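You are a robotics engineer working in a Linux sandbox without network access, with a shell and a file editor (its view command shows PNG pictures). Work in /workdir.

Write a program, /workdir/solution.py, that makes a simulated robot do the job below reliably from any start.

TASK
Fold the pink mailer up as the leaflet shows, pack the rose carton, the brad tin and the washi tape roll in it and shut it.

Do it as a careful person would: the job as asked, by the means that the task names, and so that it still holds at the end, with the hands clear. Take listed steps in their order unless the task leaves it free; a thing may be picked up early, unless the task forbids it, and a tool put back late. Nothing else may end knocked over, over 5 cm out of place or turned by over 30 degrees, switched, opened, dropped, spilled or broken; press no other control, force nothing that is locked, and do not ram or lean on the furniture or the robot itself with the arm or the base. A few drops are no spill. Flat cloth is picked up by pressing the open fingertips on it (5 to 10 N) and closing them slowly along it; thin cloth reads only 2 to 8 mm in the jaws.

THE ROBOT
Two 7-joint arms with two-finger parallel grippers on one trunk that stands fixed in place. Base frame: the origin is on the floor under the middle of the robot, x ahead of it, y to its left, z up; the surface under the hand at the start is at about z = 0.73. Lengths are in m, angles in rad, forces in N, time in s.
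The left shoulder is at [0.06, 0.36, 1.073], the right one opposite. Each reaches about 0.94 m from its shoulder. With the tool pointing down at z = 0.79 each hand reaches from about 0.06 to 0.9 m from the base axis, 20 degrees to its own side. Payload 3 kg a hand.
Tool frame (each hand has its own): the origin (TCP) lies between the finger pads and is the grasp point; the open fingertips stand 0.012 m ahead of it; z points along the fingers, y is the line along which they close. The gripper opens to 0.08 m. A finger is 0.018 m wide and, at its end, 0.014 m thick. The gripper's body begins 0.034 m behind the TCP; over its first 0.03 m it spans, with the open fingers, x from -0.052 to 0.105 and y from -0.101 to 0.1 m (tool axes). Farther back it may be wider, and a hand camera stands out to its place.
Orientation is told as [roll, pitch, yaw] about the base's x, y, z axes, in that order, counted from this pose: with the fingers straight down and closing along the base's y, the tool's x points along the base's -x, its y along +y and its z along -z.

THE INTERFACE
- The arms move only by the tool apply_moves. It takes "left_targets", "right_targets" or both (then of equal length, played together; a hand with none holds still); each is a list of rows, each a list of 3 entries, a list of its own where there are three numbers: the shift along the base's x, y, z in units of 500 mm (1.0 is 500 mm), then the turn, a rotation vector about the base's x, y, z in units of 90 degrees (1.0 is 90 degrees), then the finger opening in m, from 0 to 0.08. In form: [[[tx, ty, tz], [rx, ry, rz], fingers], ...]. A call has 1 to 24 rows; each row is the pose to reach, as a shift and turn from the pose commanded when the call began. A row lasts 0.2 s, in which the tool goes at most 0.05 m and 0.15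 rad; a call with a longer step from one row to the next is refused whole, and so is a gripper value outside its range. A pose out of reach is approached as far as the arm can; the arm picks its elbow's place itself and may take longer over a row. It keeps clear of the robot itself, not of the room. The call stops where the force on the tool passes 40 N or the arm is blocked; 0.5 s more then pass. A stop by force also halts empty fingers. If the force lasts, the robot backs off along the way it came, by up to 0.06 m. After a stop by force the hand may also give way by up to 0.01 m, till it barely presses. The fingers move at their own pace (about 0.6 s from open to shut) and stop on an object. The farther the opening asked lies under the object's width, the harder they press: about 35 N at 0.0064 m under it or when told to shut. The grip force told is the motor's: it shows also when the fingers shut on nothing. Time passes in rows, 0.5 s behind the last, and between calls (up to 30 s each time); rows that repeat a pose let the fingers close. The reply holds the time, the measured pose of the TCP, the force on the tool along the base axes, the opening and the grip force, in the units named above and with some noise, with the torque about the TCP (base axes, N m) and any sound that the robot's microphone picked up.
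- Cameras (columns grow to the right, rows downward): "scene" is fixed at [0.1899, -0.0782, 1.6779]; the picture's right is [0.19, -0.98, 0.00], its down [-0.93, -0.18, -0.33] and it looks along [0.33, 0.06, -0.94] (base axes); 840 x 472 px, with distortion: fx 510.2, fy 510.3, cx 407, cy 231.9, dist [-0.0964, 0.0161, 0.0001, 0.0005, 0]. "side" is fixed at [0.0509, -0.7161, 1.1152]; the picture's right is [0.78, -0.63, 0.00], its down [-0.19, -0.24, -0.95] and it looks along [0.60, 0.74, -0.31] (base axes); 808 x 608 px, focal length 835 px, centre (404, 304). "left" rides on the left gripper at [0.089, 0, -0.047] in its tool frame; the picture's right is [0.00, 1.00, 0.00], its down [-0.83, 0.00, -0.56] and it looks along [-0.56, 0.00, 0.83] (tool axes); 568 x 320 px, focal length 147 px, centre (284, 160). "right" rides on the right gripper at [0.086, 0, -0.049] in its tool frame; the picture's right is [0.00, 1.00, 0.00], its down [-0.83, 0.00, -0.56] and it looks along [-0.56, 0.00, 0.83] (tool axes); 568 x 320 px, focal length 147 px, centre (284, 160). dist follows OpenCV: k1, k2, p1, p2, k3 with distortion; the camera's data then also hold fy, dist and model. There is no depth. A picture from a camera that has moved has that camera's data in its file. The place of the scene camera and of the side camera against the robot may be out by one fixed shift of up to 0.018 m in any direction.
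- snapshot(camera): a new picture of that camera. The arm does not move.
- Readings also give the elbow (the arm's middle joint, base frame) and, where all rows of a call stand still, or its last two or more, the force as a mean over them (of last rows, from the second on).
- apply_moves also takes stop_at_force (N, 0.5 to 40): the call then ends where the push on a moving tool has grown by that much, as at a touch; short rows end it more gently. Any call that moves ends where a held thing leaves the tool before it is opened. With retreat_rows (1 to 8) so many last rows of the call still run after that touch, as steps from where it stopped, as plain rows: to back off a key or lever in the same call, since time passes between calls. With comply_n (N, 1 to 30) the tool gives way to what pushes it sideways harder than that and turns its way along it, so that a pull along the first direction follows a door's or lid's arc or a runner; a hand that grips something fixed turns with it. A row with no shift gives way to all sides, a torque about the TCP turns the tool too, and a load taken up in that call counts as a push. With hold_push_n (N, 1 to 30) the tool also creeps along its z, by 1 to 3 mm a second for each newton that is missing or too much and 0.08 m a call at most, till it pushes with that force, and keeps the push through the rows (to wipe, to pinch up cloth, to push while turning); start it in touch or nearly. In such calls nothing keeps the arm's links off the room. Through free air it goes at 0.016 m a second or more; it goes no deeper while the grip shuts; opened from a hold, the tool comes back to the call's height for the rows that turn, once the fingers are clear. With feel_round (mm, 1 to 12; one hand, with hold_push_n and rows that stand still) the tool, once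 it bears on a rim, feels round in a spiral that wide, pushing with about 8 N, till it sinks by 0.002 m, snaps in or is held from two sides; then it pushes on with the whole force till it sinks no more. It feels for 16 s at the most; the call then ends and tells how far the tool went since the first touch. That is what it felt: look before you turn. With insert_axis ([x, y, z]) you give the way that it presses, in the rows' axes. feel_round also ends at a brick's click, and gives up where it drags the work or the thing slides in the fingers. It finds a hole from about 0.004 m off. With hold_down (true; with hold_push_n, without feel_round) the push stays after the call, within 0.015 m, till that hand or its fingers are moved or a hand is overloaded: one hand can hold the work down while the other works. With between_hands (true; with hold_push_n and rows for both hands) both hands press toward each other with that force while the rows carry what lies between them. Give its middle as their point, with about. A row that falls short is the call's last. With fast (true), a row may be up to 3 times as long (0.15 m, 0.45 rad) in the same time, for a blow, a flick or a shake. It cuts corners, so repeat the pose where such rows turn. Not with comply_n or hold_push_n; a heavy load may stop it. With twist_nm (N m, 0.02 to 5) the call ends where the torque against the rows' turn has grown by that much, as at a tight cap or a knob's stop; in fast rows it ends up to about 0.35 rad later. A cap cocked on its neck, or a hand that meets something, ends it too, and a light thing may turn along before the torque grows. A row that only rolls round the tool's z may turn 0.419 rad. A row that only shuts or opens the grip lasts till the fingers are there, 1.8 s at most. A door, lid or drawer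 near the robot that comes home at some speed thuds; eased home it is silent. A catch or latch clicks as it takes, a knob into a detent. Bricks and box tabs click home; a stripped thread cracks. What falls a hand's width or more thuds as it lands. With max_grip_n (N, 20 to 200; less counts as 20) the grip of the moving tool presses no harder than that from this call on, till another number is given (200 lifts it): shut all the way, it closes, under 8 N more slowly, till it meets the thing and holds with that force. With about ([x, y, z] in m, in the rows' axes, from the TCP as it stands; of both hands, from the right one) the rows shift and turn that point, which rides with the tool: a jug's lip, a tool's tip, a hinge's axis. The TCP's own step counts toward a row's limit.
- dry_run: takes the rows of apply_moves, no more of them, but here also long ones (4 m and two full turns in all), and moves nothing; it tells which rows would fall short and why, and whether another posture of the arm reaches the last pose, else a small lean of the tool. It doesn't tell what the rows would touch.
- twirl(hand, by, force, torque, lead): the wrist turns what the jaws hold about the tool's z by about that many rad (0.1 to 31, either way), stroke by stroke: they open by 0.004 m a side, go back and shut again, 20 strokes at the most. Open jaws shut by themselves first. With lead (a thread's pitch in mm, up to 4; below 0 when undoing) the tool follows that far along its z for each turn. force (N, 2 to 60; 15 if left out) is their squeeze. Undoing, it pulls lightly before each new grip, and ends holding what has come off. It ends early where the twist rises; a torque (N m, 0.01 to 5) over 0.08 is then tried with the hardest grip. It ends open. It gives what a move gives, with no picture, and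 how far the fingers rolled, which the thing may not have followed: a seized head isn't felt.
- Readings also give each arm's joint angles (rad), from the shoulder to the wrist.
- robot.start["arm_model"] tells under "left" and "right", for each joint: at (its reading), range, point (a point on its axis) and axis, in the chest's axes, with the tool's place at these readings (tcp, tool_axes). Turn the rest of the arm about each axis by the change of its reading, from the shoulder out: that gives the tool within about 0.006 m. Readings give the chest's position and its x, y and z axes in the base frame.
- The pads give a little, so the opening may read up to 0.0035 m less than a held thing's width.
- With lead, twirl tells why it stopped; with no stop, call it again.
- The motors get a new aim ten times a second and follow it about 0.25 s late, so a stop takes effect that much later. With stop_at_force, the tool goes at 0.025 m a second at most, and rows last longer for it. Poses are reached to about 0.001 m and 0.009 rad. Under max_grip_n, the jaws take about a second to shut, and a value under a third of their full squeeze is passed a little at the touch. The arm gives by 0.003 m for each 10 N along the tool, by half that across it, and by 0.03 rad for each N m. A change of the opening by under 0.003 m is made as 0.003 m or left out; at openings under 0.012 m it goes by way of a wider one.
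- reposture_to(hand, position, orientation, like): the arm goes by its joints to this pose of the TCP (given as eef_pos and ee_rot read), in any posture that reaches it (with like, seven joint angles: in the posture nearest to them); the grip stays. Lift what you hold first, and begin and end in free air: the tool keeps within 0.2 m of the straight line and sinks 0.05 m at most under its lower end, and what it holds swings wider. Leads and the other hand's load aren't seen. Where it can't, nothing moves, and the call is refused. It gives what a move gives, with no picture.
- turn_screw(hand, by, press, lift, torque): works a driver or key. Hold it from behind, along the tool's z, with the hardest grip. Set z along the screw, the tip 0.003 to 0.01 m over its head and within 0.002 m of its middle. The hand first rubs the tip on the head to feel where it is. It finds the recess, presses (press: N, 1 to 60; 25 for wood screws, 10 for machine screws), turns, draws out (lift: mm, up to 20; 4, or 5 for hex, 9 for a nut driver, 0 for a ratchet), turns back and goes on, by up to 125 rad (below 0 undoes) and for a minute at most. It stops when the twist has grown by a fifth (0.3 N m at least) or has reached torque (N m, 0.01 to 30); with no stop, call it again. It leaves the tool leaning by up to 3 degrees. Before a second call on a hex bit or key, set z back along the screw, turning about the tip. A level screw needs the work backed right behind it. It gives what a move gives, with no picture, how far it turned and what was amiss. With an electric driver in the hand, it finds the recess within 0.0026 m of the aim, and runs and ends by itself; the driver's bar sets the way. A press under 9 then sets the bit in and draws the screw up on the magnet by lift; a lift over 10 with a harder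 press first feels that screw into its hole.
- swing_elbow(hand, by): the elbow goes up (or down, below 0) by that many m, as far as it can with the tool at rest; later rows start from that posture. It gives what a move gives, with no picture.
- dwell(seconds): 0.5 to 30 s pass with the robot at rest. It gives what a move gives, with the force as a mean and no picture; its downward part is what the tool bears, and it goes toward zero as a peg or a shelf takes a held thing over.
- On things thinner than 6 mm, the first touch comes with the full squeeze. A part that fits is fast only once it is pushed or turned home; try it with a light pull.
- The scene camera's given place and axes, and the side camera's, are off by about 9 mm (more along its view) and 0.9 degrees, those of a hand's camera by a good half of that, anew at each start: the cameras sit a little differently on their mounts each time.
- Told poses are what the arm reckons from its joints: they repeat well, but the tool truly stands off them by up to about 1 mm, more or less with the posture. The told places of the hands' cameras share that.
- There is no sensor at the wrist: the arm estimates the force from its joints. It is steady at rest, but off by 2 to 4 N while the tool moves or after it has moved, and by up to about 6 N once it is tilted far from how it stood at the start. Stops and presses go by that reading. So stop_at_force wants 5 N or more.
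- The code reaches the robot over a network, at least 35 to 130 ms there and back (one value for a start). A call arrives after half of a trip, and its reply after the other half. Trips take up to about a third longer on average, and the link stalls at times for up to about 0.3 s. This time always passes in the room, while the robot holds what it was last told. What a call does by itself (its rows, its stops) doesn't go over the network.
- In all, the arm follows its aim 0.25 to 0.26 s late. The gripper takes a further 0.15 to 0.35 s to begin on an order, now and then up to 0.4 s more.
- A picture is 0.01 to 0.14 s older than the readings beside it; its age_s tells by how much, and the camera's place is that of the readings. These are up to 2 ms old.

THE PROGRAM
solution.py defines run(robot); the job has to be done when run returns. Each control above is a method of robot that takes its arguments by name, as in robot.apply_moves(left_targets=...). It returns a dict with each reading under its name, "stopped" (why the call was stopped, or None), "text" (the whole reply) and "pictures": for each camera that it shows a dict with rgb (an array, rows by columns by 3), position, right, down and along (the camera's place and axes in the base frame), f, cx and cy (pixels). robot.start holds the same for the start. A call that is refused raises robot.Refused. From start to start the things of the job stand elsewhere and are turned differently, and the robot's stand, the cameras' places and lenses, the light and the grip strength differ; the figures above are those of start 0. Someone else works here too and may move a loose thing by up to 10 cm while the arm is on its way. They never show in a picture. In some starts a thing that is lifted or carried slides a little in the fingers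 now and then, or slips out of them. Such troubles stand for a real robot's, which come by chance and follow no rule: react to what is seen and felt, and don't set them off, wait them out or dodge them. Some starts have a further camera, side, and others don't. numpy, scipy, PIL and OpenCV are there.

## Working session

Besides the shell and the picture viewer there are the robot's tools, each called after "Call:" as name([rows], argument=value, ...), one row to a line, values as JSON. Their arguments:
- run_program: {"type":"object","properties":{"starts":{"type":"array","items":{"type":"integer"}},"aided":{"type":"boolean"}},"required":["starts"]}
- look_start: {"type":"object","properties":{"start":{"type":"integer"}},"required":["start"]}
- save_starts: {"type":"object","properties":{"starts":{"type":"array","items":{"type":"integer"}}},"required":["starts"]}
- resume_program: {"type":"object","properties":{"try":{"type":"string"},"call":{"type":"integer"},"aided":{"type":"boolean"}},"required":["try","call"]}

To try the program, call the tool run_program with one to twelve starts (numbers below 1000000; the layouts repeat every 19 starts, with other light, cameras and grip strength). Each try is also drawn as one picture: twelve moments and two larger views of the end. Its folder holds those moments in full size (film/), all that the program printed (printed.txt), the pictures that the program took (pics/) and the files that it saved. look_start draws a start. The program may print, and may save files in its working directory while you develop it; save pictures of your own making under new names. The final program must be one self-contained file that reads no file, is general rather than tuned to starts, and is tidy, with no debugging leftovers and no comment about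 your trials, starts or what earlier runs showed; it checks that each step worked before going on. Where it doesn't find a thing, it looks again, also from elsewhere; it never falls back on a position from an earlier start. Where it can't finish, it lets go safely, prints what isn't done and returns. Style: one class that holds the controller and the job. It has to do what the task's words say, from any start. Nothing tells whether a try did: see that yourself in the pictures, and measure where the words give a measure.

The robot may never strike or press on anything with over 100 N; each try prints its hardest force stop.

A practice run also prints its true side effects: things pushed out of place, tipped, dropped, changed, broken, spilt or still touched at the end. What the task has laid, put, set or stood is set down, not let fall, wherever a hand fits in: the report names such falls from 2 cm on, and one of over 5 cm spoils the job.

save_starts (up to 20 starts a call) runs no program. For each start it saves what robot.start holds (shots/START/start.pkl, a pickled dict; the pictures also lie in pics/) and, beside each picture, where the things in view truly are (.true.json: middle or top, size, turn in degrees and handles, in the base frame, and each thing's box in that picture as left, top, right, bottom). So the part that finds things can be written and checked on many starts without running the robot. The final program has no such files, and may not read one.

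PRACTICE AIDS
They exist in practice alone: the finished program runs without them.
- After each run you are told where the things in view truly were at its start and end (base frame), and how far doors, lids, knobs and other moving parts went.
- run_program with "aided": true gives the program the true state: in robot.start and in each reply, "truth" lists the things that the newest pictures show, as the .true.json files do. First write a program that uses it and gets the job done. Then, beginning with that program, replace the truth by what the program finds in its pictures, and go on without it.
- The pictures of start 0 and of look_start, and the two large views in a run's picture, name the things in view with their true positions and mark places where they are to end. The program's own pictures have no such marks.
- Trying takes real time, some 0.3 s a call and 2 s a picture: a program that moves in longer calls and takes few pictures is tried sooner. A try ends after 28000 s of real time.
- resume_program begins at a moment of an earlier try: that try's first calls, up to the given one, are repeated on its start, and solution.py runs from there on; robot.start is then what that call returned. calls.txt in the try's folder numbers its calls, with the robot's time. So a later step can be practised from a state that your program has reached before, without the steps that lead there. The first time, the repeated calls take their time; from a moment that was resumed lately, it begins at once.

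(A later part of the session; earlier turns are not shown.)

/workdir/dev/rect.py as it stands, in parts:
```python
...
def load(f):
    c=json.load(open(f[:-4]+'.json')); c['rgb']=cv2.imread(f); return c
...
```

```bash
cd /workdir; cat dev/stages.py; cat dev/shut.py; cat dev/model.py
```

```text
I = np.interp
def kf(s, pt, R, off, o): R = s.B @ R; return (s.tcp(pt, R, off), R, o)
def front(s):
    B = s.B; h = 'left'; N = ('front wall',); X = 45
    s.post('left', s.P(X, -170, 140), B @ rz(180) @ R0, 35); s.post('right', s.P(-10, 70, 140), B @ rx(-15) @ rz(-90) @ R0)
    s.hold2('right', (-15, 29, 3), B @ rx(-17) @ rz(-90) @ R0, 0.08, n=18, off=(8, 0, 11.5))
    def at(u, z): return kf(s, (X, -51.5 - u, z), rx(-1) @ rz(180) @ R0, (0, -29, 12), .03)
    def k1(a): return at(50 * cosd(a) + 1.7 * sind(a), 1.5 + 50 * sind(a) - 1.7 * cosd(a))
    s.go(h, *at(70, 120)); s.go(h, *at(60, 20)); s.go(h, *at(60, -.2), step=.004); s.go(h, *k1(0), step=.002)
    stroke(s, h, k1, 0, 52); s.path(left=[at(48, 47), at(70, 50)]); s.ang('rel', [h], *N)
    def at2(u, z, t=0): return kf(s, (X - 10, -51.5 - u, z), rx(t) @ rz(90) @ R0, (-9, 0, 12), .03)
    def k2(a): t = I(a, [25, 60, 90, 140], [0, 15, 22, 22]); return at2(*edge_pt([52.5], [a], t, I(a, [15, 65, 140], [9, 10, 7]), 0), t)
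    s.path(left=[at2(75, 50), at2(62, 20)]); s.go(h, *at2(58, 5), step=.005); s.go(h, *k2(15), step=.004)
    stroke(s, h, k2, 15, 143, 4); s.ang('max', [h], *N); s.show(''); stroke(s, h, k2, 143, 60, 8); s.ang('rel', [h], *N)
    s.go(h, *at2(50, 130)); s.go('right', s.cmd['right'][0] + V(0, 0, .1))
def back(s):
    s.snap('scene'); s.boxpose(); B = s.B; h = 'right'; X = 20; L = [53, 99.6, 46]
    Rh = B @ rx(17) @ rz(90) @ R0
    s.post(h, s.P(X, 270, 130), B @ R0); s.post('left', s.P(25, -60, 150), Rh, 45)
    s.hold2('left', (25, -27, 3), Rh, 0.08, n=18, off=(8, 0, 11.5))
    def at(u, z): return kf(s, (X, 51.5 + u, z), R0, (0, -14, 12), 0.)
    def k1(a): return at(*edge_pt(L, [a, 1.15 * a, .35 * a], 0, 0, 2))
    s.go(h, *at(206, 70)); s.go(h, *at(206, -.2), step=.005); s.go(h, *k1(0), step=.002)
    N = ('back wall', 'lid', 'tuck flap', 'front wall'); a0 = 0
    for a in (12, 22):
        stroke(s, h, k1, a0, a, 1 if a < 13 else 2); a0 = a; s.ang(str(a), ['scene', 'right'], *N)
    s.path(right=[at(190, 140), at(225, 70)], step=.02); s.ang('rel', ['scene'], *N)
    def at2(u, z, t): return kf(s, (X, 51.5 + u, z), rx(-t) @ rz(-90) @ R0, (-9, 0, 12), .02)
    def k2(a):
        l = I(a, [0, 10, 20, 40, 70], [6, 16, 25, 38, 54]); t = I(a, [0, 12], [0, 28])
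        return at2(*edge_pt(L, [a, l, .25 * l], t, I(a, [0, 20], [14, 16]), I(a, [0, 10, 25], [2, 1, 0])), t)
    s.path(right=[at2(215, 70, 0), at2(207, 25, 0)]); s.path(right=[at2(205, 2, 0), at2(196.5, 2, 0)], step=.004); a0 = 0
    for a in (12, 35, 65):
        stroke(s, h, k2, a0, a, 1 if a < 13 else 2); a0 = a; s.ang(str(a), ['scene', 'right'], *N)
    s.path(right=[at2(40, 182, 28), at2(110, 150, 28), at2(170, 110, 28), at2(190, 170, 20)], step=.03); s.ang('rel', ['scene', 'left', 'right'], *N)
    a0, l0 = [s.T['pink mailer ' + n]['now'] for n in N[:2]]
    def pinch(a, l, o, back=0, gam=35):
        Rf, t = frames({'back': a, 'lid': l})['lid']; z = -V(-sind(gam), cosd(gam), 0); x = V(-cosd(gam), -sind(gam), 0)
        return (s.P(*(Rf @ (V(-98, 170, 1.5) - back * z) + t)), B @ Rf @ np.c_[x, np.cross(z, x), z], o)
    p, R, _ = pinch(a0, l0 + 8, .08, 90); s.post(h, p + V(0, 0, .02), R, 45, .08)
    s.path(right=[pinch(a0, l0 + 5, .08, 50), pinch(a0, l0 + 3, .08)], step=.02); s.snap('right')
    s.path(right=[pinch(a0, l0 + 3, o) for o in (.06, .045, .03, .02, .012, 0, 0, 0)]); s.show('pinched'); s.ang('pinch', ['scene'], *N)
    def k3(a): return pinch(a, I(a, [a0, 70, 90, 143], [l0 + 3, 10, -5, -60]), 0.)
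    for a in (70, 110, 143):
        stroke(s, h, k3, a0 if a == 70 else a1, a, 4); a1 = a; s.ang(str(a), ['scene', 'right'], *N); s.show('')
    stroke(s, h, lambda a: pinch(a, I(a, [76, 143], [-20, -60]), 0.), 143, 76, 5)
    s.path(right=[pinch(76, -20, .07)] * 3 + [pinch(76, -20, .07, 90)]); s.ang('rel', ['scene', 'right'], *N)
    s.go('left', s.cmd['left'][0] + V(0, 0, .02), step=.01); s.go('left', s.cmd['left'][0] + V(0, 0, .12))
MX = np.diag([-1., 1, 1]); MY = np.diag([1., -1, 1])
def W(s, g, k):
    p, R, o = k
    if g < 0: p = MX @ p; R = MX @ R @ MY
    return (s.P(*p), s.B @ R, o / 1000)
def holder(w, o, up=0, X=-55, lean=28, h=43):
    Rf, t = frames({'front': w})['front']; R = rx(90 - w) @ ry(-lean) @ R0
    return Rf @ V(X, -51.5 - h, 1.5) + t - up * R[:, 2], R, o
def sup(R, o, n, f):
    nl = n @ R; return V(9 * np.clip(nl[0] * 4, -1, 1), (f * o / 2 + f * 7) + 7 * np.clip(nl[1] * 4, -1, 1) if f else (o / 2 + 14) * np.clip(nl[1] * 4, -1, 1), 12)
def kback(e, w, off=0, up=0):
    r = I(e, [0, 60, 135], [36, 33, 30]); h = I(e, [0, 60, 135], [26, 26, 30])
    Rf, t = frames({'back': w, 'bearR': e})['bearR']; c = Rf @ V(80 + r, 51.5 + h, -off) + t
    psi = I(e, [0, 15, 75, 135], [0, 0, 75, 85]); tilt = I(e, [0, 30, 75, 100, 135], [30, 28, 12, 10, 10]); o = I(e, [0, 15, 45, 90, 120], [60, 60, 36, 24, 24])
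    R = ry(I(e, [45, 110], [0, 15])) @ rz(-psi) @ ry(tilt) @ rz(180) @ R0
    return c - R @ sup(R, o, Rf @ V(0, 0, 1), -1) + V(0, 0, up), R, o
def kfront(e, w, off=0, up=0):
    Rf, t = frames({'front': w, 'fearR': e})['fearR']; c = Rf @ V(80 + 33, -51.5 - 26, -off) + t
    R = ry(I(e, [0, 90, 135], [15, 15, 18])) @ rz(-80) @ rz(180) @ R0
    return c - R @ sup(R, 0, Rf @ V(0, 0, 1), 0) + V(0, 0, up), R, 0
def grab(s, g, w=71, **kw):
    h = 'left' if g > 0 else 'right'; p, R, o = W(s, g, holder(w, 40, 70, **kw)); s.post(h, p + V(0, 0, .02), R, 55, o)
    s.path(**{h: [W(s, g, holder(w, 40, 40, **kw)), W(s, g, holder(w, 40, **kw))]}, step=.025)
    s.path(**{h: [W(s, g, holder(w, o, **kw)) for o in (25, 12, 0, 0, 0)]}); s.path(**{h: [W(s, g, holder(a, 0, **kw)) for a in np.linspace(w, 88, 5)]}); s.show('grab', [h])
def ungrab(s, g, w=73, **kw):
    h = 'left' if g > 0 else 'right'
    s.path(**{h: [W(s, g, holder(a, 0, **kw)) for a in np.linspace(88, w, 5)] + [W(s, g, holder(w, 30, **kw))] * 3 + [W(s, g, (holder(w, 30, **kw)[0] + V(0, 0, 45), holder(w, 30, **kw)[1], 30)), W(s, g, (V(-150, -50, 190), R0, 30))]}, step=.03)
def carry(s, g, c, yaw):
    h = 'left' if g > 0 else 'right'; y0 = np.degrees(np.arctan2(s.B[1, 0], s.B[0, 0])); y0 += 360 * round((yaw - y0) / 360); c0 = s.c; keys = []
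    for t in np.linspace(0, 1, 20)[1:]: s.B = rz(y0 + (yaw - y0) * t); s.c = c0 + (V(*c, .73) - c0) * t; keys.append(W(s, g, holder(88, 0)))
    s.path(**{h: keys}); s.show('carried', [h])
def ears(s, g):
    h = 'right' if g > 0 else 'left'; n = 'right' if g > 0 else 'left'; N = ('back wall', 'front wall', n + ' back ear', n + ' front ear'); cams = ['scene', 'left', 'right']
    def kb(e, **kw): return W(s, g, kback(e, I(e, [0, 20, 60, 90, 135], [72, 80, 80, 72, 64]), **kw))
    p, R, o = kb(0, off=14); out = s.B @ V(g * .05, 0, .07); s.post(h, p + out + V(0, 0, .03), R, 40, o)
    s.path(**{h: [(p + out * [1, 1, .3], R, o), (p, R, o), kb(0)]}, step=.015); a0 = 0
    for e in (45, 90, 143): stroke(s, h, kb, a0, e, 5); a0 = e; s.ang(str(e), cams, *N)
    stroke(s, h, kb, 143, 75, 8); s.go(h, *kb(75, off=6, up=70)); s.ang('rel', cams, *N)
    def kq(e, **kw): return W(s, g, kfront(e, 88, **kw))
    s.path(**{h: [kq(0, off=8, up=70), kq(0, off=8)]}, step=.025)
    stroke(s, h, kq, 0, 143, 5); s.ang('max', cams, *N); s.show(''); stroke(s, h, kq, 143, 60, 8); s.go(h, *kq(60, up=110)); s.ang('rel', cams, *N)
SL = [53, 6.8, 51]
def roll(k, phi):
    Q = ry(-phi); p = V(-83.2, 0, 0); return (p + Q @ (k[0] - p), Q @ k[1], k[2])
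def sidekey(Ei, rho, o, Y=-20, lead=False):
    R = ry(rho) @ rz(-90) @ rz(180) @ R0
    return V(Ei[0], Y, Ei[1]) - R @ V(0, o / 2 + 14 * lead, 12), R, o
def onpanel(a, b, d):
    p, t = chain([53, 6.8, d], [a, b, b]); return p + 1.5 * V(sind(t), -cosd(t)) + V(83.2, 0)
def onp(t, b, d):
    p, a = chain([53, 6.8, d], [90, t, b]); return p + 1.5 * V(sind(a), -cosd(a)) + V(83.2, 0)
def shape(A):
    th = 270 - A
    t = min(I(A, [180, 228], [66, 98]), np.degrees(np.arccos(np.clip((2.9 + 54 * cosd(th) + 1.5 * sind(th) - 54.5) / 6.8, -1, 1))))
    return t, A - 90 - t
def tools(s, g):
    h, m = ('right', 'left')[::g]; n = 'right ' if g > 0 else 'left '
    N = (n + 'outer wall', n + 'wall top', n + 'inner wall', 'back wall', 'front wall', n + 'back ear', n + 'front ear')
    def go(*k, **kw):
        rep = s.path(**{h: [W(s, g, x) for x in k]}, **kw)
        if 'click' in rep['text']: s.tail(rep)
        if rep['stopped']: s.sync(m); rep = s.path(**{h: [W(s, g, k[-1])]}, step=.004)
        return rep
    def log(t, cams=('scene', 'left', 'right')):
        for c in cams: s.snap(c)
        b = s.T['pink mailer']; print(t, [s.T.get('pink mailer ' + x, {}).get('now') for x in N], b['centre'], b['yaw'], np.round(s.force(h)), np.round(s.force(m)), s.last[h + '_opening'], s.last[h + '_eef_pos'][2])
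    return h, m, go, log
def raise_side(s, g, w=75):
    h, m, go, log = tools(s, g); H = holder(w, 0)
    def pad(E, rho=42):
        R = ry(rho) @ rz(90) @ R0; return V(E[0], -20, E[1]) - R @ V(0, -40, 12), R, 80
    def ka(a): return pad(edge_pt(SL, [a, I(a, [7, 35], [8, 22]), 0], 42, I(a, [20, 50], [10, 16]), 0) + V(83.2, 0))
    p, R, o = W(s, g, pad((215, 110))); s.post(h, p, R, 35, o)
    s.path(**{m: [W(s, g, roll(H, 7))]}, astep=.03); go(pad((212, 40)), step=.03); go(pad((208, 18)), pad((185, 18)), step=.008); log('under', [h])
    s.path(**{m: [W(s, g, H), W(s, g, (H[0] - V(0, 0, 4), H[1], 0))]}, step=.003, astep=.03); log('down', [h]); a0 = 7
    for a in (28, 60, 91): go(*[ka(x) for x in np.linspace(a0, a, 8)[1:]]); a0 = a; log('A%d' % a, ['scene', h])
    go(*[ka(x) for x in (80, 65, 50, 40)]); k = ka(40); go((k[0] + V(50, 0, 0), k[1], 80), (k[0] + V(105, 0, 10), k[1], 20)); log('rel')
    s.path(**{m: [W(s, g, H)]})
def roll_in(s, g, first, w, skip=False):
    h, m, go, log = tools(s, g); H = holder(w, 0); D = 39
    def k1(a, off=0):
        b = I(a, [25, 45, 80, 90], [10, 14, 50, 82]); rho = I(a, [25, 60], [22, 36]); o = I(a, [25, 60], [20, 52])
        return sidekey(edge_pt(SL, [a, .75 * b, .25 * b], rho, 10, 0) + V(83.2 + off, 0), rho, o, -15, True)
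    def k2(A, pre=0):
        Ei = onp(*shape(A), D); rho = I(A, [180, 215, 248], [36, 18, 0]); return sidekey(Ei, rho, max((84.7 - Ei[0]) / cosd(rho) - pre, 0), -15)
    if not skip: approach(s, g, first, w, k1, k2)
    close_in(s, g, first, w, k2)
def approach(s, g, first, w, k1, k2):
    h, m, go, log = tools(s, g); H = holder(w, 0)
    p, R, o = W(s, g, k1(30, 20)); s.post(h, p + V(0, 0, .06), R, 35, o); s.path(**{m: [W(s, g, (H[0] - V(0, 0, 4), H[1], 0))]}, step=.003); go(k1(30, 20), k1(30)); a0 = 30
    for a in (60, 90): go(*[k1(x) for x in np.linspace(a0, a, 8)[1:]]); a0 = a; log('B%d' % a, ['scene', h])
    go(k2(176), k2(178), k2(180), k2(180), step=.01); log('180')
    if first:
        k = holder(w, 30); s.path(**{m: [W(s, g, H)] + [W(s, g, k)] * 3 + [W(s, g, (k[0] + V(0, -15, 55), k[1], 30)), W(s, g, (V(-130, -60, 190), R0, 30))]}, step=.03)
def close_in(s, g, first, w, k2):
    h, m, go, log = tools(s, g); H = holder(w, 0)
    if first:
        log('free'); s.c[:2] = s.T['pink mailer']['centre'][:2]; presshold(s, g, 73); s.cmd[m][2] = s.last[m + '_opening']; s.press(m, 14, 6, hold_down=True); log('pressed')
        s.c[:2] = s.T['pink mailer']['centre'][:2]
    A0 = 180
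    for A in (248, 270): go(*[k2(x) for x in np.linspace(A0, A, int(A - A0) // (4 if A < 250 else 2) + 2)[1:]]); A0 = A; log('A%d' % A)
    k = k2(270, 0); go(k, k); f0 = s.force(h)
    for d in (8, 12, 14, 16):
        rep = go((k[0] - V(0, 0, d), k[1], k[2]), step=.002); log('down%d' % d, ['scene'])
        if (s.force(h) - f0)[2] > 20: break
    go((k[0] - V(0, 0, 7), k[1], k[2]), step=.003); go(*[(k[0] - V(0, 0, 6), k[1], o) for o in (15, 22, 30)], (k[0] + V(0, 0, 60), k[1], 30), (k[0] + V(60, 0, 150), k[1], 30), step=.02); log('up')
    if first: s.sync(m); s.go(m, s.cmd[m][0] + V(0, 0, .012), step=.004); s.go(m, s.cmd[m][0] + s.B @ V(-g * .02, -.02, .12)); log('alone')
    else: s.path(**{m: [W(s, g, H)]})
def grab2(s, g, w0, w):
    h = 'left' if g > 0 else 'right'; s.snap('scene'); s.boxpose(); p, R, o = W(s, g, holder(w0, 40, 70)); s.post(h, p + V(0, 0, .02), R, 55, o)
    s.path(**{h: [W(s, g, holder(w0, 40, 40)), W(s, g, holder(w0, 40))]}, step=.025)
    s.path(**{h: [W(s, g, holder(w0, o)) for o in (25, 12, 0, 0, 0)] + [W(s, g, holder(w, 0))]}); s.snap('scene'); s.boxpose()
def ungrab2(s, g, w):
    h = 'left' if g > 0 else 'right'; k = holder(w, 30)
    s.path(**{h: [W(s, g, k)] * 3 + [W(s, g, (k[0] + V(0, -15, 55), k[1], 30)), W(s, g, (V(-130, -60, 190), R0, 30)), W(s, g, (V(-240, -60, 210), R0, 30))]}, step=.03)
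def presshold(s, g, wf=71, wb=66):
    h = 'left' if g > 0 else 'right'; R = ry(-20) @ R0
    def c1(w): return 51.5 + 51 * cosd(w) - 22 * sind(w), 1.5 + 51 * sind(w) + 22 * cosd(w)
    def k(t, dz, X=-85):
        (yf, zf), (yb, zb) = c1(wf + (90 - wf) * t), c1(wb + (90 - wb) * t)
        return W(s, g, (V(X, (yb - yf) / 2, (zf + zb) / 2 + dz) - R @ V(0, 0, 12), R, min(80, 80 + yf + yb - c1(wf)[0] - c1(wb)[0])))
    p, Q, o = k(0, 80); s.post(h, p, Q, 45, o); s.go(h, *k(0, 10), step=.03); s.go(h, *k(0, 2), step=.004); f0 = s.force(h)
    for d in range(0, 10):
        s.go(h, *k(0, -d)); f = s.force(h) - f0
        if f[2] > 10: break
    s.ang('press %d %s' % (d, np.round(f, 1)), ['scene', h], 'back wall', 'front wall')
    s.path(**{h: [k(t, -d, I(t, [0, .45], [-85, -76.5])) for t in np.linspace(0, 1.08, 13)[1:]]}); s.ang('closed', ['scene', h], 'back wall', 'front wall', 'left back ear', 'left front ear', 'left outer wall'); s.show('', [h])
def Wh(s, h, k): return (s.P(*k[0]), s.B @ k[1], k[2] / 1000)
def pack(s):
    h = 'left'
    for name, w, X, Y, off, tilt in (('rose carton', 40, -23, 21, -8, 8), ('brad tin', 44, 22, 24, 0, 8), ('washi tape roll', 44, -1, -20, 0, 0)):
        s.snap('scene'); s.boxpose(); t = s.T[name]; print(t); c = V(*t['centre']); Rl = rx(tilt) @ rz(90) @ R0; yb = np.degrees(np.arctan2(s.B[1, 0], s.B[0, 0]))
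        yaw = yb + ((t['yaw'] + 90 - yb + 90) % 180 - 90) if 'carton' in name else yb
        Q = rz(yaw); R = Q @ Rl; tipz = .736 + .0115; p = V(c[0], c[1], tipz) + Q @ V(0, off, 0) / 1000 - R[:, 2] * .012
        s.post(h, p + V(0, 0, .09), R, 25, .065); s.go(h, p + V(0, 0, .03)); s.go(h, p, step=.01); s.path(left=[(p, R, 0)] * 2, max_grip_n=20); print('grip', s.last['left_opening'], s.last['left_grasp_force'])
        s.go(h, p + V(0, 0, .1), step=.03)
        def k(z, o=0): return Wh(s, h, (V(X, Y + off, z) - Rl[:, 2] * 12, Rl, o))
        s.path(left=[k(110), k(30)], step=.03); s.go(h, *k(15.2), step=.004); s.show('set', [h]); s.path(left=[k(15.2, w + 4)] * 3 + [k(100, w + 4)], step=.02)
        if 'carton' in name:
            def q(x, z): return Wh(s, h, (V(x, Y - 4, z) - Rl[:, 2] * 12, Rl, 0))
            s.path(left=[q(22, 60), q(22, 15)], step=.02); s.go(h, *q(-11, 15), step=.005); s.path(left=[q(0, 15), q(0, 100)], step=.03)
        s.snap(h); print(name, np.round((V(*s.T[name]['centre']) - s.c) @ s.B * 1000), s.T[name]['yaw'], s.T['pink mailer']['centre'])
    s.path(left=[s.cmd[h]], max_grip_n=200)
< truncated lines 192-238 >
...], *N); a = 47
    for b in (60, 75, 94): both([k(l0, e, I(e, [47, 94], [72, 71]), 0, 46) for e in np.linspace(a, b, 6)[1:]]); a = b; log('e%d' % b)
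    both([k(l0, 94, 71, y, o) for y, o in ((7, 46), (14, 46), (22, 45), (24, 43))] + [drivekey(l0, 81)]); s.ang('yawed', ['scene', 'left', 'right'], *N); s.show(''); a = l0
    for b in (-10, 10, 25, 35, 48, 60): both([drivekey(l, I(l, [l0, 0, 45], [81, 70, 62])) for l in np.linspace(a, b, 7)[1:]]); a = b; s.ang(str(b), ['scene', 'right'], *N); s.show('')
def crush(s, l0):
    s.snap('scene'); s.boxpose(); N = ('lid', 'left lid wing', 'right lid wing'); l0 += 1
    Rl, t = frames({'back': 91, 'lid': l0 - 1})['lid']; R = rx(l0) @ ry(55) @ rz(180) @ R0
    def k(x, h, o, d=64): return Rl @ V(x, 104.4 + d, 1.5 + h) + t - R @ V(-8.7, o / 2, 11.7), R, o
    def ke(e, out=0): return k(73.5 + 42 * cosd(e) + out, 42 * sind(e) - I(e, [47, 90], [5, 10]), 46)
    def both(ks, **kw): return s.path(right=[W(s, 1, x) for x in ks], left=[W(s, -1, x) for x in ks], **kw)
    def log(t): s.ang(t, ['scene'], *N); print(s.last['left_opening'], s.last['left_grasp_force'], s.force('left'))
    for h, g in (('right', 1), ('left', -1)): p, Q, o = W(s, g, ke(47, 70)); s.post(h, p + V(0, 0, .02), Q, 45, o)
    both([ke(47, 15)], step=.02); both([ke(47)], step=.004); both([ke(e) for e in np.linspace(47, 94, 10)[1:]]); log('94')
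    both([k(64, 30, 40), k(58, 27, 34), k(52, 24, 28)], step=.004); s.ang('in', ['scene', 'left', 'right'], *N)
    for o in (22, 17, 13, 9, 5): both([k(46, o - 2, o)] * 2, step=.004); log('o%d' % o)
    s.snap('left'); s.snap('right')
    both([k(46, o - 2, o) for o in (12, 20, 28, 36, 46, 54)] + [k(110, 46, 54)], step=.01); s.ang('rel', ['scene', 'left', 'right'], *N)
    s.take(s.r.dwell(seconds=20)); log('later')
def lidk(l, k):
    Rl, t = frames({'back': 90.5, 'lid': l - .5})['lid']; return Rl @ (k[0] + V(0, 104.4, 1.5)) + t, Rl @ k[1], k[2]
def side_R(t): return np.c_[V(cosd(t), -sind(t), 0), V(0, 0, 1), V(-sind(t), -cosd(t), 0)]
def wing_pinch(e, o, back=0):
    Q = ry(-e); R = side_R(66); return V(72, 0, 0) + Q @ (V(31, 62, 0) - back * R[:, 2]), Q @ R, o
def wing_push(x, h, o): R = side_R(66); return V(x, 62, h) - R @ V(-8.7, o / 2, 11.7), R, o
def wing_edge(e, out=0): return wing_push(73.5 + 42 * cosd(e) + out, 42 * sind(e) - I(e, [47, 90], [5, 10]), 46)
def tuck_pinch(e, o, back=0):
    Q = rx(e); R = side_R(0); return V(20, 99.6, 0) + Q @ V(0, 38 + back, 0), Q @ R, o
def tuck_push(d, h, o): R = side_R(0); return V(20, d, h) - R @ V(0, o / 2, 12), R, o
def tuck_edge(e, out=0): return tuck_push(101 + 46 * cosd(e) + out, 46 * sind(e) - I(e, [47, 90], [6, 9]), 50)
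def flaps(s):
    N = ('lid', 'tuck flap', 'left lid wing', 'right lid wing'); s.snap('scene'); s.boxpose(); l0 = s.T['pink mailer lid']['now']
    def Lk(l, k): return W(s, -1, lidk(l, k))
    def Rk(l, k): return W(s, 1, lidk(l, k))
    def log(t, *c): s.ang(t, ['scene', *c], *N); print('    ', np.round(s.force('left')), np.round(s.force('right')), s.last['left_opening'], s.last['right_opening'])
    def post(h, k): s.post(h, k[0], k[1], 45, k[2])
    post('left', Lk(l0, wing_pinch(0, 50, 70))); s.path(left=[Lk(l0, wing_pinch(0, 50))], step=.02); s.snap('left')
    hold = wing_pinch(0, 0); s.path(left=[Lk(l0, wing_pinch(0, o)) for o in (35, 22, 12, 0, 0, 0)] + [Lk(-15, hold)]); log('held')
    post('right', Rk(-15, tuck_pinch(0, 40, 60))); s.path(right=[Rk(-15, tuck_pinch(0, o)) for o in (40, 25, 12, 0, 0, 0)], step=.02)
    E = list(np.linspace(0, 84, 12)[1:]) + [70, 56, 42]; Ls = [I(e, [0, 84], [-15, -40]) for e in E]
    s.path(left=[Lk(l, hold) for l in Ls], right=[Rk(l, tuck_pinch(e, 0)) for l, e in zip(Ls, E)]); l = Ls[-1]
    s.path(right=[Rk(l, tuck_pinch(42, o)) for o in (15, 25, 25)] + [Rk(l, tuck_pinch(42, 25, 40))], step=.02); log('tuck creased', 'right')
    l = -35; p, R, o = Rk(l, wing_pinch(0, 40, 70)); s.path(right=[(s.cmd['right'][0] + s.B @ V(.1, 0, 0), None, None)]); s.path(left=[Lk(l, hold)]); post('right', (p, R, o))
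    def wing(h, K):
        s.path(**{h: [K(l, wing_pinch(e, 0)) for e in list(np.linspace(0, 75, 10)[1:]) + [62, 49, 36]] + [K(l, wing_pinch(36, o)) for o in (15, 25, 25)] + [K(l, wing_pinch(36, 25, 36))]}, step=.02); log('wing creased', h)
        s.path(**{h: [K(l, wing_edge(35, 22))]}, step=.02); s.path(**{h: [K(l, wing_edge(35, 3))]}, step=.008); s.snap(h)
        s.path(**{h: [K(l, wing_edge(e)) for e in np.linspace(35, 94, 10)]}); log('wing 94')
        s.path(**{h: [K(l, wing_push(*x)) for x in ((62, 30, 40), (54, 26, 32), (46, 20, 24), (42, 14, 17), (42, 8, 10))] + [K(l, wing_push(42, 6.5, 8)[:2] + (0,))] * 3}, step=.005); log('wing flat')
    s.path(right=[Rk(l, wing_pinch(0, o)) for o in (40, 25, 12, 0, 0, 0)], step=.02); wing('right', Rk); wing('left', Lk)
    def both(ks, **kw): s.path(left=[Lk(*k) for k in ks], right=[Rk(*k) for k in ks], **kw)
    both([(l, wing_push(42, o - 3, o)) for o in (20, 30, 42, 56)] + [(l, wing_push(100, 53, 56))], step=.012); log('rest', 'left', 'right')
    s.path(left=[(s.cmd['left'][0] + s.B @ V(-.06, 0, .05), None, None)], right=[(s.cmd['right'][0] + s.B @ V(.06, 0, .05), None, None)])
def pin(z, X=79, o=22, Y=-25, t=78): R = ry(t) @ R0; return V(X, Y, z) - R @ V(-8.7, 0, 11.7), R, o
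def corner(l, o, rel=-52, d=56, off=0, X=-25):
    R = rx(rel) @ side_R(0); return lidk(l, (V(X, d, -1.5 - off) - R @ V(0, -o / 2, 12), R, o))
def shove(l, d=0, off=0, X=-25):
    d += I(l, [-32, 0], [94, 84]); R = rx(I(l, [-32, 0, 46], [-8, -38, -86])) @ side_R(0); return lidk(l, (V(X, d, -1.5 - off) - R @ V(0, 14, 12), R, 0))
def wedge(l, e, a=29, d=68):
    v = V(99.6 + a * cosd(e) + 1.5 * sind(e) - d, a * sind(e) - 1.5 * cosd(e) + 1.5); return corner(l, np.hypot(*v), -np.degrees(np.arctan2(v[0], v[1])), d)
def shut(s):
    N = ('lid', 'tuck flap', 'left lid wing', 'right lid wing'); s.snap('scene'); s.boxpose(); l0 = s.T['pink mailer lid']['now']
    def log(t, *c): s.ang(t, ['scene', *c], *N); print('    ', np.round(s.force('left')), np.round(s.force('right')), s.last['right_eef_pos'][2])
    def L(*k, **kw):
        if s.path(left=[W(s, -1, x) for x in k], **kw)['stopped']: raise SystemError('stop')
    def Rr(*k, **kw):
        lc = list(s.cmd['left']); rep = s.path(right=[W(s, 1, x) for x in k], **kw)
        if 'heard' in rep['text']: s.tail(rep)
        if rep['stopped']:
            log('stopped', 'left', 'right')
            if 'held thing' not in rep['stopped']: raise SystemError('stop')
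            s.sync('left'); s.path(left=[lc], step=.002); s.path(right=[W(s, 1, k[-1])], step=.004)
    k = corner; s.go('right', s.cmd['right'][0] + V(0, 0, .1))
    p, Q, o = W(s, 1, shove(l0, 8, 10, 170)); s.post('right', p, Q, 45, o); log('over')
    p, Q, o = W(s, -1, pin(110, 140)); s.post('left', p, Q, 40, o)
    L(pin(72), step=.03); s.snap('left'); L(pin(58), step=.005); f0 = s.force('left')
    for d in range(0, 9):
        L(pin(56 - d)); f = s.force('left') - f0
        if f[2] > 11: break
    log('pin %d' % d, 'left')
    Rr(shove(l0, 8, 10), shove(l0, 0, 8), step=.03); log('on', 'right')
    Rr(*[shove(l) for l in np.linspace(l0, 46, 16)]); log('46', 'right', 'left')
    Rr(k(46, 0, -92, 70), k(46, 30, -94, 69), k(46, 58, -92, 68), k(46, 60, -82, 68), wedge(46, 36)); log('over', 'right', 'left')
    for e0, e1 in ((38, 75), (75, 108)): Rr(*[wedge(I(e, [38, 108], [46, 54]), e) for e in np.linspace(e0, e1, 8)]); log('e%d' % e1, 'left')
    Rr(*[wedge(l, 108) for l in np.linspace(54, 70, 8)[1:]]); log('70', 'left'); p, Q, o = wedge(70, 108)
    Rr(k(71, 44, -44, 68), k(72, 50, -56, 68), k(74, 50, -72, 68), k(75, 50, -84, 68)); log('open', 'left')
    L(pin(58), step=.004); L(pin(62, 110), step=.01); log('unpinned', 'left')
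    Rr(k(76, 48, -96, 68), k(78, 30, -98, 68), k(80, 12, -96, 68), k(84, 12, -93, 68)); log('84', 'left'); f0 = s.force('right')
    for d in range(-4, 16, 2):
        p, Q, o = k(90, 12, -90, 68); Rr((p - V(0, 0, d), Q, o)); f = s.force('right') - f0; s.ang('%d %s' % (d, np.round(f)), ['left'], *N)
        if f[2] > 15: break
    log('pressed'); Rr((p + V(0, 0, 10), Q, o), step=.004); Rr((p + V(0, 0, 120), Q, o)); L(pin(130, 160)); log('end', 'left', 'right')
    s.take(s.r.dwell(seconds=20)); log('later', 'left', 'right')
def pack(s):
    h = 'left'
    for name, w, a, b, off, tilt in (('rose carton', 40, (-21, 14), (-23, 20), -8, 8), ('brad tin', 44, (22, 16), (23, 26), -3, 8), ('washi tape roll', 44, (4, -23), (5, -14), -5, 0)):
        s.snap('scene'); s.boxpose(); t = s.T[name]; c = V(*t['centre']); Rl = rx(tilt) @ rz(90) @ R0; yb = np.degrees(np.arctan2(s.B[1, 0], s.B[0, 0]))
        yaw = yb + ((t['yaw'] + 90 - yb + 90) % 180 - 90) if 'carton' in name else yb
        Q = rz(yaw); R = Q @ Rl; tipz = .736 + .0115; p = V(c[0], c[1], tipz) + Q @ V(0, off, 0) / 1000 - R[:, 2] * .012
        s.post(h, p + V(0, 0, .09), R, 25, .065); s.go(h, p + V(0, 0, .03)); s.go(h, p, step=.01); s.path(left=[(p, R, 0)] * 2, max_grip_n=20); print('grip', s.last['left_opening'], s.last['left_grasp_force'])
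        s.go(h, p + V(0, 0, .1), step=.03)
        def k(c, z, o=0): return Wh(s, h, (V(c[0], c[1] + off, z) - Rl[:, 2] * 12, Rl, o))
        s.path(left=[k(a, 110), k(a, 30)], step=.03); s.path(left=[k(a, 17), k(b, 16.5), k(b, 15.2)], step=.004); s.show('set', [h]); s.path(left=[k(b, 15.2, w + 4)] * 3 + [k(b, 100, w + 4)], step=.02)
        if 'carton' in name:
            def q(x, z): return Wh(s, h, (V(x, b[1] - 2, z) - Rl[:, 2] * 12, Rl, 0))
            s.path(left=[q(22, 60), q(22, 15)], step=.02); s.go(h, *q(-4.5, 15), step=.005); s.path(left=[q(6, 15), q(6, 100)], step=.03)
        s.snap(h); print(name, [np.round((V(*s.T[n]['centre']) - s.c) @ s.B * 1000) for n in ('rose carton', 'brad tin', 'washi tape roll')], s.T[name]['yaw'], s.T['pink mailer']['centre'])
    s.path(left=[s.cmd[h]], max_grip_n=200); s.go(h, s.P(-220, 0, 200))
import numpy as np, cv2, sys
sys.path.insert(0, '/workdir/dev')
from kin import rod, rx, ry, rz, R0
def V(*a): return np.array(a, float)
def mir(P, sx=1, sy=1): return [(x * sx, y * sy) for x, y in P]
EAR = [(80, 53.5), (125, 54), (125, 87.5), (102, 102.5), (80, 102.5)]
WING = [(72, 108), (85, 112), (97, 120), (107, 132), (114, 150), (114, 182), (72, 198)]
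PAN = {'base': (None, None, None, [(-83.2, -51.5), (83.2, -51.5), (83.2, 51.5), (-83.2, 51.5)]),
       'front': ('base', (0, -51.5), (0, -1), [(-80, -51.5), (-80, -104), (80, -104), (80, -51.5)]),
       'back': ('base', (0, 51.5), (0, 1), [(-80, 51.5), (-80, 104.4), (80, 104.4), (80, 51.5)]),
       'lid': ('back', (0, 104.4), (0, 1), [(-72, 104.4), (-72, 204), (72, 204), (72, 104.4)]),
       'tuck': ('lid', (0, 204), (0, 1), [(-69, 204), (-69, 232), (-63, 245), (-50, 250), (50, 250), (63, 245), (69, 232), (69, 204)])}
for n, g in (('L', -1), ('R', 1)):
    PAN['fear' + n] = ('front', (80 * g, 0), (g, 0), mir(EAR, g, -1)); PAN['bear' + n] = ('back', (80 * g, 0), (g, 0), mir(EAR, g))
    PAN['wing' + n] = ('lid', (72 * g, 0), (g, 0), mir(WING, g))
    PAN['outer' + n] = ('base', (83.2 * g, 0), (g, 0), mir([(83.2, -50), (136.2, -50), (136.2, 50), (83.2, 50)], g))
    PAN['top' + n] = ('outer' + n, (136.2 * g, 0), (g, 0), mir([(136.2, -49), (143, -48), (143, 48), (136.2, 49)], g))
    PAN['inner' + n] = ('top' + n, (143 * g, 0), (g, 0), mir([(143, -47.5), (194, -45.5), (194, -8), (197, -8), (197, 8), (194, 8), (194, 45.5), (143, 47.5)], g))
def frames(A):
    F = {}
    for n, (par, o, d, _) in PAN.items():
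        if par is None: F[n] = (np.eye(3), np.zeros(3)); continue
        Q = rod(np.cross(V(*d, 0), V(0, 0, 1)), np.radians(A.get(n, 0))); p = V(*o, 1.5); R, t = F[par]; F[n] = (R @ Q, t + R @ (p - Q @ p))
    return F
def samples(poly, d=3.):
    P = np.array(poly, float); out = []
    for a, b in zip(P, np.roll(P, -1, 0)): n = int(np.linalg.norm(b - a) / 1.5) + 1; out += [a + (b - a) * k / n for k in range(n)]
    c = P.astype(np.float32)
    out += [(x, y) for x in np.arange(P[:, 0].min(), P[:, 0].max(), d) for y in np.arange(P[:, 1].min(), P[:, 1].max(), d) if cv2.pointPolygonTest(c, (float(x), float(y)), False) > 0]
    return np.c_[np.array(out), np.full(len(out), 1.5)]
SAM = {n: samples(p[3]) for n, p in PAN.items()}
def cloud(A): return {n: SAM[n] @ R.T + t for n, (R, t) in frames(A).items()}
def parts(o):
    """boxes in the tool frame, mm"""
    P = {'body': ((-20, -101, -54), (20, 101, -34)), 'body2': ((-32, -103, -100), (32, 103, -50)), 'block': ((-56, -20, -108), (-30, 20, -56)),
         'cam': ((78, -18, -75), (112, 18, -39)), 'brk': ((30, -12, -90), (85, 12, -56)), 'wrist': ((-45, -45, -260), (45, 45, -100))}
    for n, g in (('+', 1), ('-', -1)):
        for k, (t, z0, z1, w) in enumerate(((14, -6, 12, 9), (20, -16, -6, 9.5), (26, -34, -16, 10.5))):
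            y = sorted((g * o / 2, g * (o / 2 + t))); P['f' + n + str(k)] = ((-w, y[0], z0), (w, y[1], z1))
    return {n: (V(*a), V(*b)) for n, (a, b) in P.items()}
def sdf(P, a, b): q = np.abs(P - (a + b) / 2) - (b - a) / 2; return np.linalg.norm(np.maximum(q, 0), axis=1) + np.minimum(q.max(1), 0)
def corners(a, b, n=2): g = [np.linspace(a[i], b[i], n) for i in range(3)]; return np.stack(np.meshgrid(*g), -1).reshape(-1, 3)
def gaps(p, R, o, A, others=()):
    out = {}; C = cloud(A) if isinstance(A, dict) and 'base' not in A else A; H = parts(o)
    for n, P in C.items():
        Q = (P - p) @ R
        for m, (a, b) in H.items(): k = (m[:2] if m[0] == 'f' else m, n); out[k] = min(out.get(k, 1e9), sdf(Q, a, b).min() - 1.5)
    for m, (a, b) in H.items():
        k = (m[:2] if m[0] == 'f' else m, 'table'); out[k] = min(out.get(k, 1e9), (corners(a, b) @ R.T + p)[:, 2].min())
    for p2, R2, o2 in others:
        Q = (np.vstack([corners(a, b, 8) for a, b in parts(o2).values()]) @ R2.T + p2 - p) @ R
        for m, (a, b) in H.items(): k = (m[:2] if m[0] == 'f' else m, 'hand'); out[k] = min(out.get(k, 1e9), sdf(Q, a, b).min())
    return out
def report(g, lim=8): return ' '.join('%s/%s %.0f' % (*k, v) for k, v in sorted(g.items(), key=lambda kv: kv[1]) if v < lim)
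def draw(items, fn, sc=1.3):
    """items: list of (A, [(p,R,o)...]); three views each"""
    rows = []
    for A, hands in items:
        row = []
        for ax in ((0, 1), (0, 2), (1, 2)):
            im = np.full((int(300 * sc), int(400 * sc), 3), 255, np.uint8); c = V(200, 150 if ax == (0, 1) else 280)
            px = lambda P: np.round((P[:, ax] * [1, -1] + c) * sc).astype(np.int32)
            for n, (R, t) in frames(A).items(): P = np.c_[np.array(PAN[n][3]), np.full(len(PAN[n][3]), 1.5)] @ R.T + t; cv2.polylines(im, [px(P)], True, (80, 80, 220), 1, cv2.LINE_AA)
            for p, R, o in hands:
                for m, (a, b) in parts(o).items(): cv2.polylines(im, [cv2.convexHull(px(corners(a, b) @ R.T + p))], True, (0, 0, 0) if m[0] == 'f' else (150, 150, 150), 1, cv2.LINE_AA)
            row.append(im)
        rows.append(np.hstack(row))
    cv2.imwrite(fn, np.vstack(rows))
```

```bash
cd /workdir; python3 dev/fake.py 475 170 -420 -40 e; python3 -c "
import json;d=json.load(open('shots/0/pics/000_scene.true.json'));print(json.dumps(d)[:3000])"; ls shots/0 shots/0/pics
```

```text
find                       t= 15 [ 475. -125.  -40.] (np.float64(0.15), 'right', 4) arm 228 hand 99 err 0 {}
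turn the blank             t= 46 [ 475.  -45. -180.] (np.float64(0.51), 'left', 4) arm 41 hand -4 err 0 {65: [111, 111, 187, 107], 28: [66, 66, 145, 65], 8: [54, 54, 133, 53]}
raise the front wall       t= 93 [ 475.  -45. -180.] (np.float64(0.51), 'right', 4) arm 60 hand 9 err 0 {28: [70, 81, 175, 143], 65: [157, 118, 242, 153], 8: [64, 69, 169, 32]}
raise the back wall        t=166 [ 475.  -45. -180.] (np.float64(0.33), 'right', 4) arm 90 hand 16 err 0 {65: [128, 212, 151, 378], 28: [91, 41, 141, 297], 8: [79, 29, 30, 285]}
fold the right ears in     t=211 [495. -60. -90.] (np.float64(0.33), 'right', 4) arm 64 hand 12 err 0 {28: [80, 172, 189, 281], 65: [157, 189, 205, 299], 8: [-26, 62, -243, 243]}
fold the left ears in      t=260 [ 495. -120.  -90.] (np.float64(0.1), 'left', 6) arm 111 hand 11 err 0 {28: [94, 96, 282, 172], 65: [176, 149, 300, 189], 8: [-28, 64, 245, -245]}
raise the left wall        t=286 [ 495. -115.  -90.] (np.float64(0.44), 'left', 4) arm 190 hand 67 err 0 {28: [79, 12, 289, 184], 65: [175, 12, 322, 195]}
raise the right wall       t=326 [495. -60. -90.] (np.float64(0.29), 'right', 4) arm 176 hand 67 err 0 {28: [94, 12, 184, 289], 65: [176, 12, 195, 322]}
roll the right wall in     t=376 [495. -60. -90.] (np.float64(0.4), 'right', 4) arm 102 hand 18 err 0 {28: [88, 5, 172, 183], 65: [176, 58, 207, 309]}
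roll the left wall in      t=414 [ 495. -115.  -90.] (np.float64(0.43), 'right', 4) arm 98 hand 6 err 0 {28: [70, 5, 183, 172], 65: [154, 47, 309, 189]}
pack the rose carton       t=452 [480. -60. -90.] (np.float64(0.27), 'left', 7) arm 4 hand -22 err 0 {28: [70, 105, 396, 208], 65: [154, 128, 428, 225]}
pack the brad tin          t=478 [480. -60. -90.] (np.float64(0.51), 'right', 4) arm 4 hand -24 err 0 {65: [105, 80, 461, 124], 28: [-2, 80, 406, 61]}
pack the washi tape roll   t=504 [480. -60. -90.] (np.float64(0.51), 'right', 4) arm 4 hand -22 err 0 {65: [48, 89, 461, 106], 28: [37, 78, 406, 43]}
fold the flaps             t=574 [480. -60. -90.] (np.float64(-0.43), 'left', 6) arm 4 hand -16 err 0 {65: [5, 189, 288, 288], 28: [-41, 62, 241, 241]}
shut the lid               t=618 [480. -60. -90.] (np.float64(0.5), 'right', 2) arm 18 hand -6 err 0 {65: [143, 104, 281, -5], 28: [45, -5, 180, -155]}
The mailer is folded, packed and shut.
{"time_s": 0.0, "things": [{"name": "pink mailer", "centre": [0.452, -0.186, 0.731], "size": [0.166, 0.103, 0.003], "yaw": -123.0, "tilt": 0, "foot_top_z": [0.73, 0.733], "box": [444, 234, 549, 334]}, {"name": "rose carton", "centre": [0.551, 0.249, 0.746], "size": [0.054, 0.04, 0.021], "yaw": 22.0, "tilt": 0, "foot_top_z": [0.736, 0.757], "box": [271, 173, 296, 206]}, {"name": "pink mailer inside", "top": [0.455, -0.188, 0.733], "size": [0.122, 0.076], "yaw": -123.0}, {"name": "brad tin", "centre": [0.576, 0.162, 0.746], "size": [0.044, 0.044, 0.02], "yaw": 16.0, "tilt": 0, "foot_top_z": [0.736, 0.756], "box": [317, 174, 341, 198]}, {"name": "washi tape roll", "centre": [0.6, 0.075, 0.746], "size": [0.044, 0.044, 0.02], "yaw": 16.0, "tilt": 0, "foot_top_z": [0.736, 0.756], "box": [363, 170, 387, 194]}, {"name": "small project board", "centre":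 [0.576, 0.162, 0.733], "size": [0.14, 0.28, 0.006], "yaw": 16.0, "tilt": 0, "foot_top_z": [0.73, 0.736], "box": [258, 152, 403, 227]}, {"name": "pink mailer right lid wing", "centre": [0.533, -0.346, 0.731], "handles": [[0.533, -0.366, 0.731]], "moves": "turns", "axis": [-0.84, 0.54, 0.0], "pivot": [0.541, -0.329, 0.731], "now": 0.0, "shut_open": [90.0, 0.0], "box": [563, 235, 604, 272]}, {"name": "pink mailer lid", "centre": [0.582, -0.269, 0.731], "moves": "turns", "axis": [-0.54, -0.84, 0.0], "pivot": [0.54, -0.242, 0.731], "now": -0.0, "shut_open": [90.0, 0.0], "box": [503, 185, 593, 268]}, {"name": "pink mailer tuck flap", "centre": [0.643, -0.308, 0.731], "handles": [[0.656, -0.316, 0.731]], "moves": "turns", "axis": [-0.54, -0.84, 0.0], "pivot": [0.624, -0.296, 0.731], "now": -0.0, "shut_open": [90.0, 0.0], "box": [538, 175, 601, 230]}, {"name": "pink mailer back wall", "centre": [0.518, -0.228, 0.731], "moves": "turns", "axis": [-0.54, -0.84, 0.0], "pivot": [0.495, -0.213, 0.731], "now": -0.0, "shut_open": [90.0, 0.0], "box": [482, 215, 565, 291]}, {"name": "pink mailer right back ear", "centre": [0.461, -0.313, 0.731], "handles": [[0.448, -0.325, 0.731]], "moves": "turns", "axis": [-0.84, 0.54, 0.0], "pivot": [0.475, -0.295, 0.731], "now": 0.0, "shut_open": [90.0, 0.0], "box": [548, 272, 579, 306]}, {"name": "pink mailer left lid wing", "centre": [0.631, -0.193, 0.731], "handles": [[0.65, -0.184, 0.731]], "moves": "turns", "axis": [0.84, -0.54, 0.0], "pivot": [0.619, -0.207, 0.731], "now": 0.0, "shut_open": [90.0, 0.0], "box": [499, 178, 533, 217]}, {"name": "pink mailer left back ear", "centre": [0.571, -0.141, 0.731], "handles": [[0.577, -0.124, 0.731]], "moves": "turns", "axis": [0.84, -0.54, 0.0], "pivot": [0.561, -0.161, 0.731], "now": 0.0, "shut_open": [90.0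, 0.0], "box": [466, 206, 499, 234]}, {"name": "pink mailer right outer wall", "centre": [0.392, -0.278, 0.731], "moves": "turns", "axis": [-0.84, 0.54, 0.0], "pivot": [0.407, -0.256, 0.731], "now": -0.0, "shut_open": [90.0, 0.0], "box": [513, 292, 572, 355]}, {"name": "pink mailer right wall top", "centre": [0.376, -0.303, 0.731], "moves
shots/0:
pics
start.pkl

shots/0/pics:
000_left.json
000_left.png
000_left.true.json
000_right.json
000_right.png
000_right.true.json
000_scene.json
000_scene.png
000_scene.true.json
000_side.json
000_side.png
000_side.true.json
```

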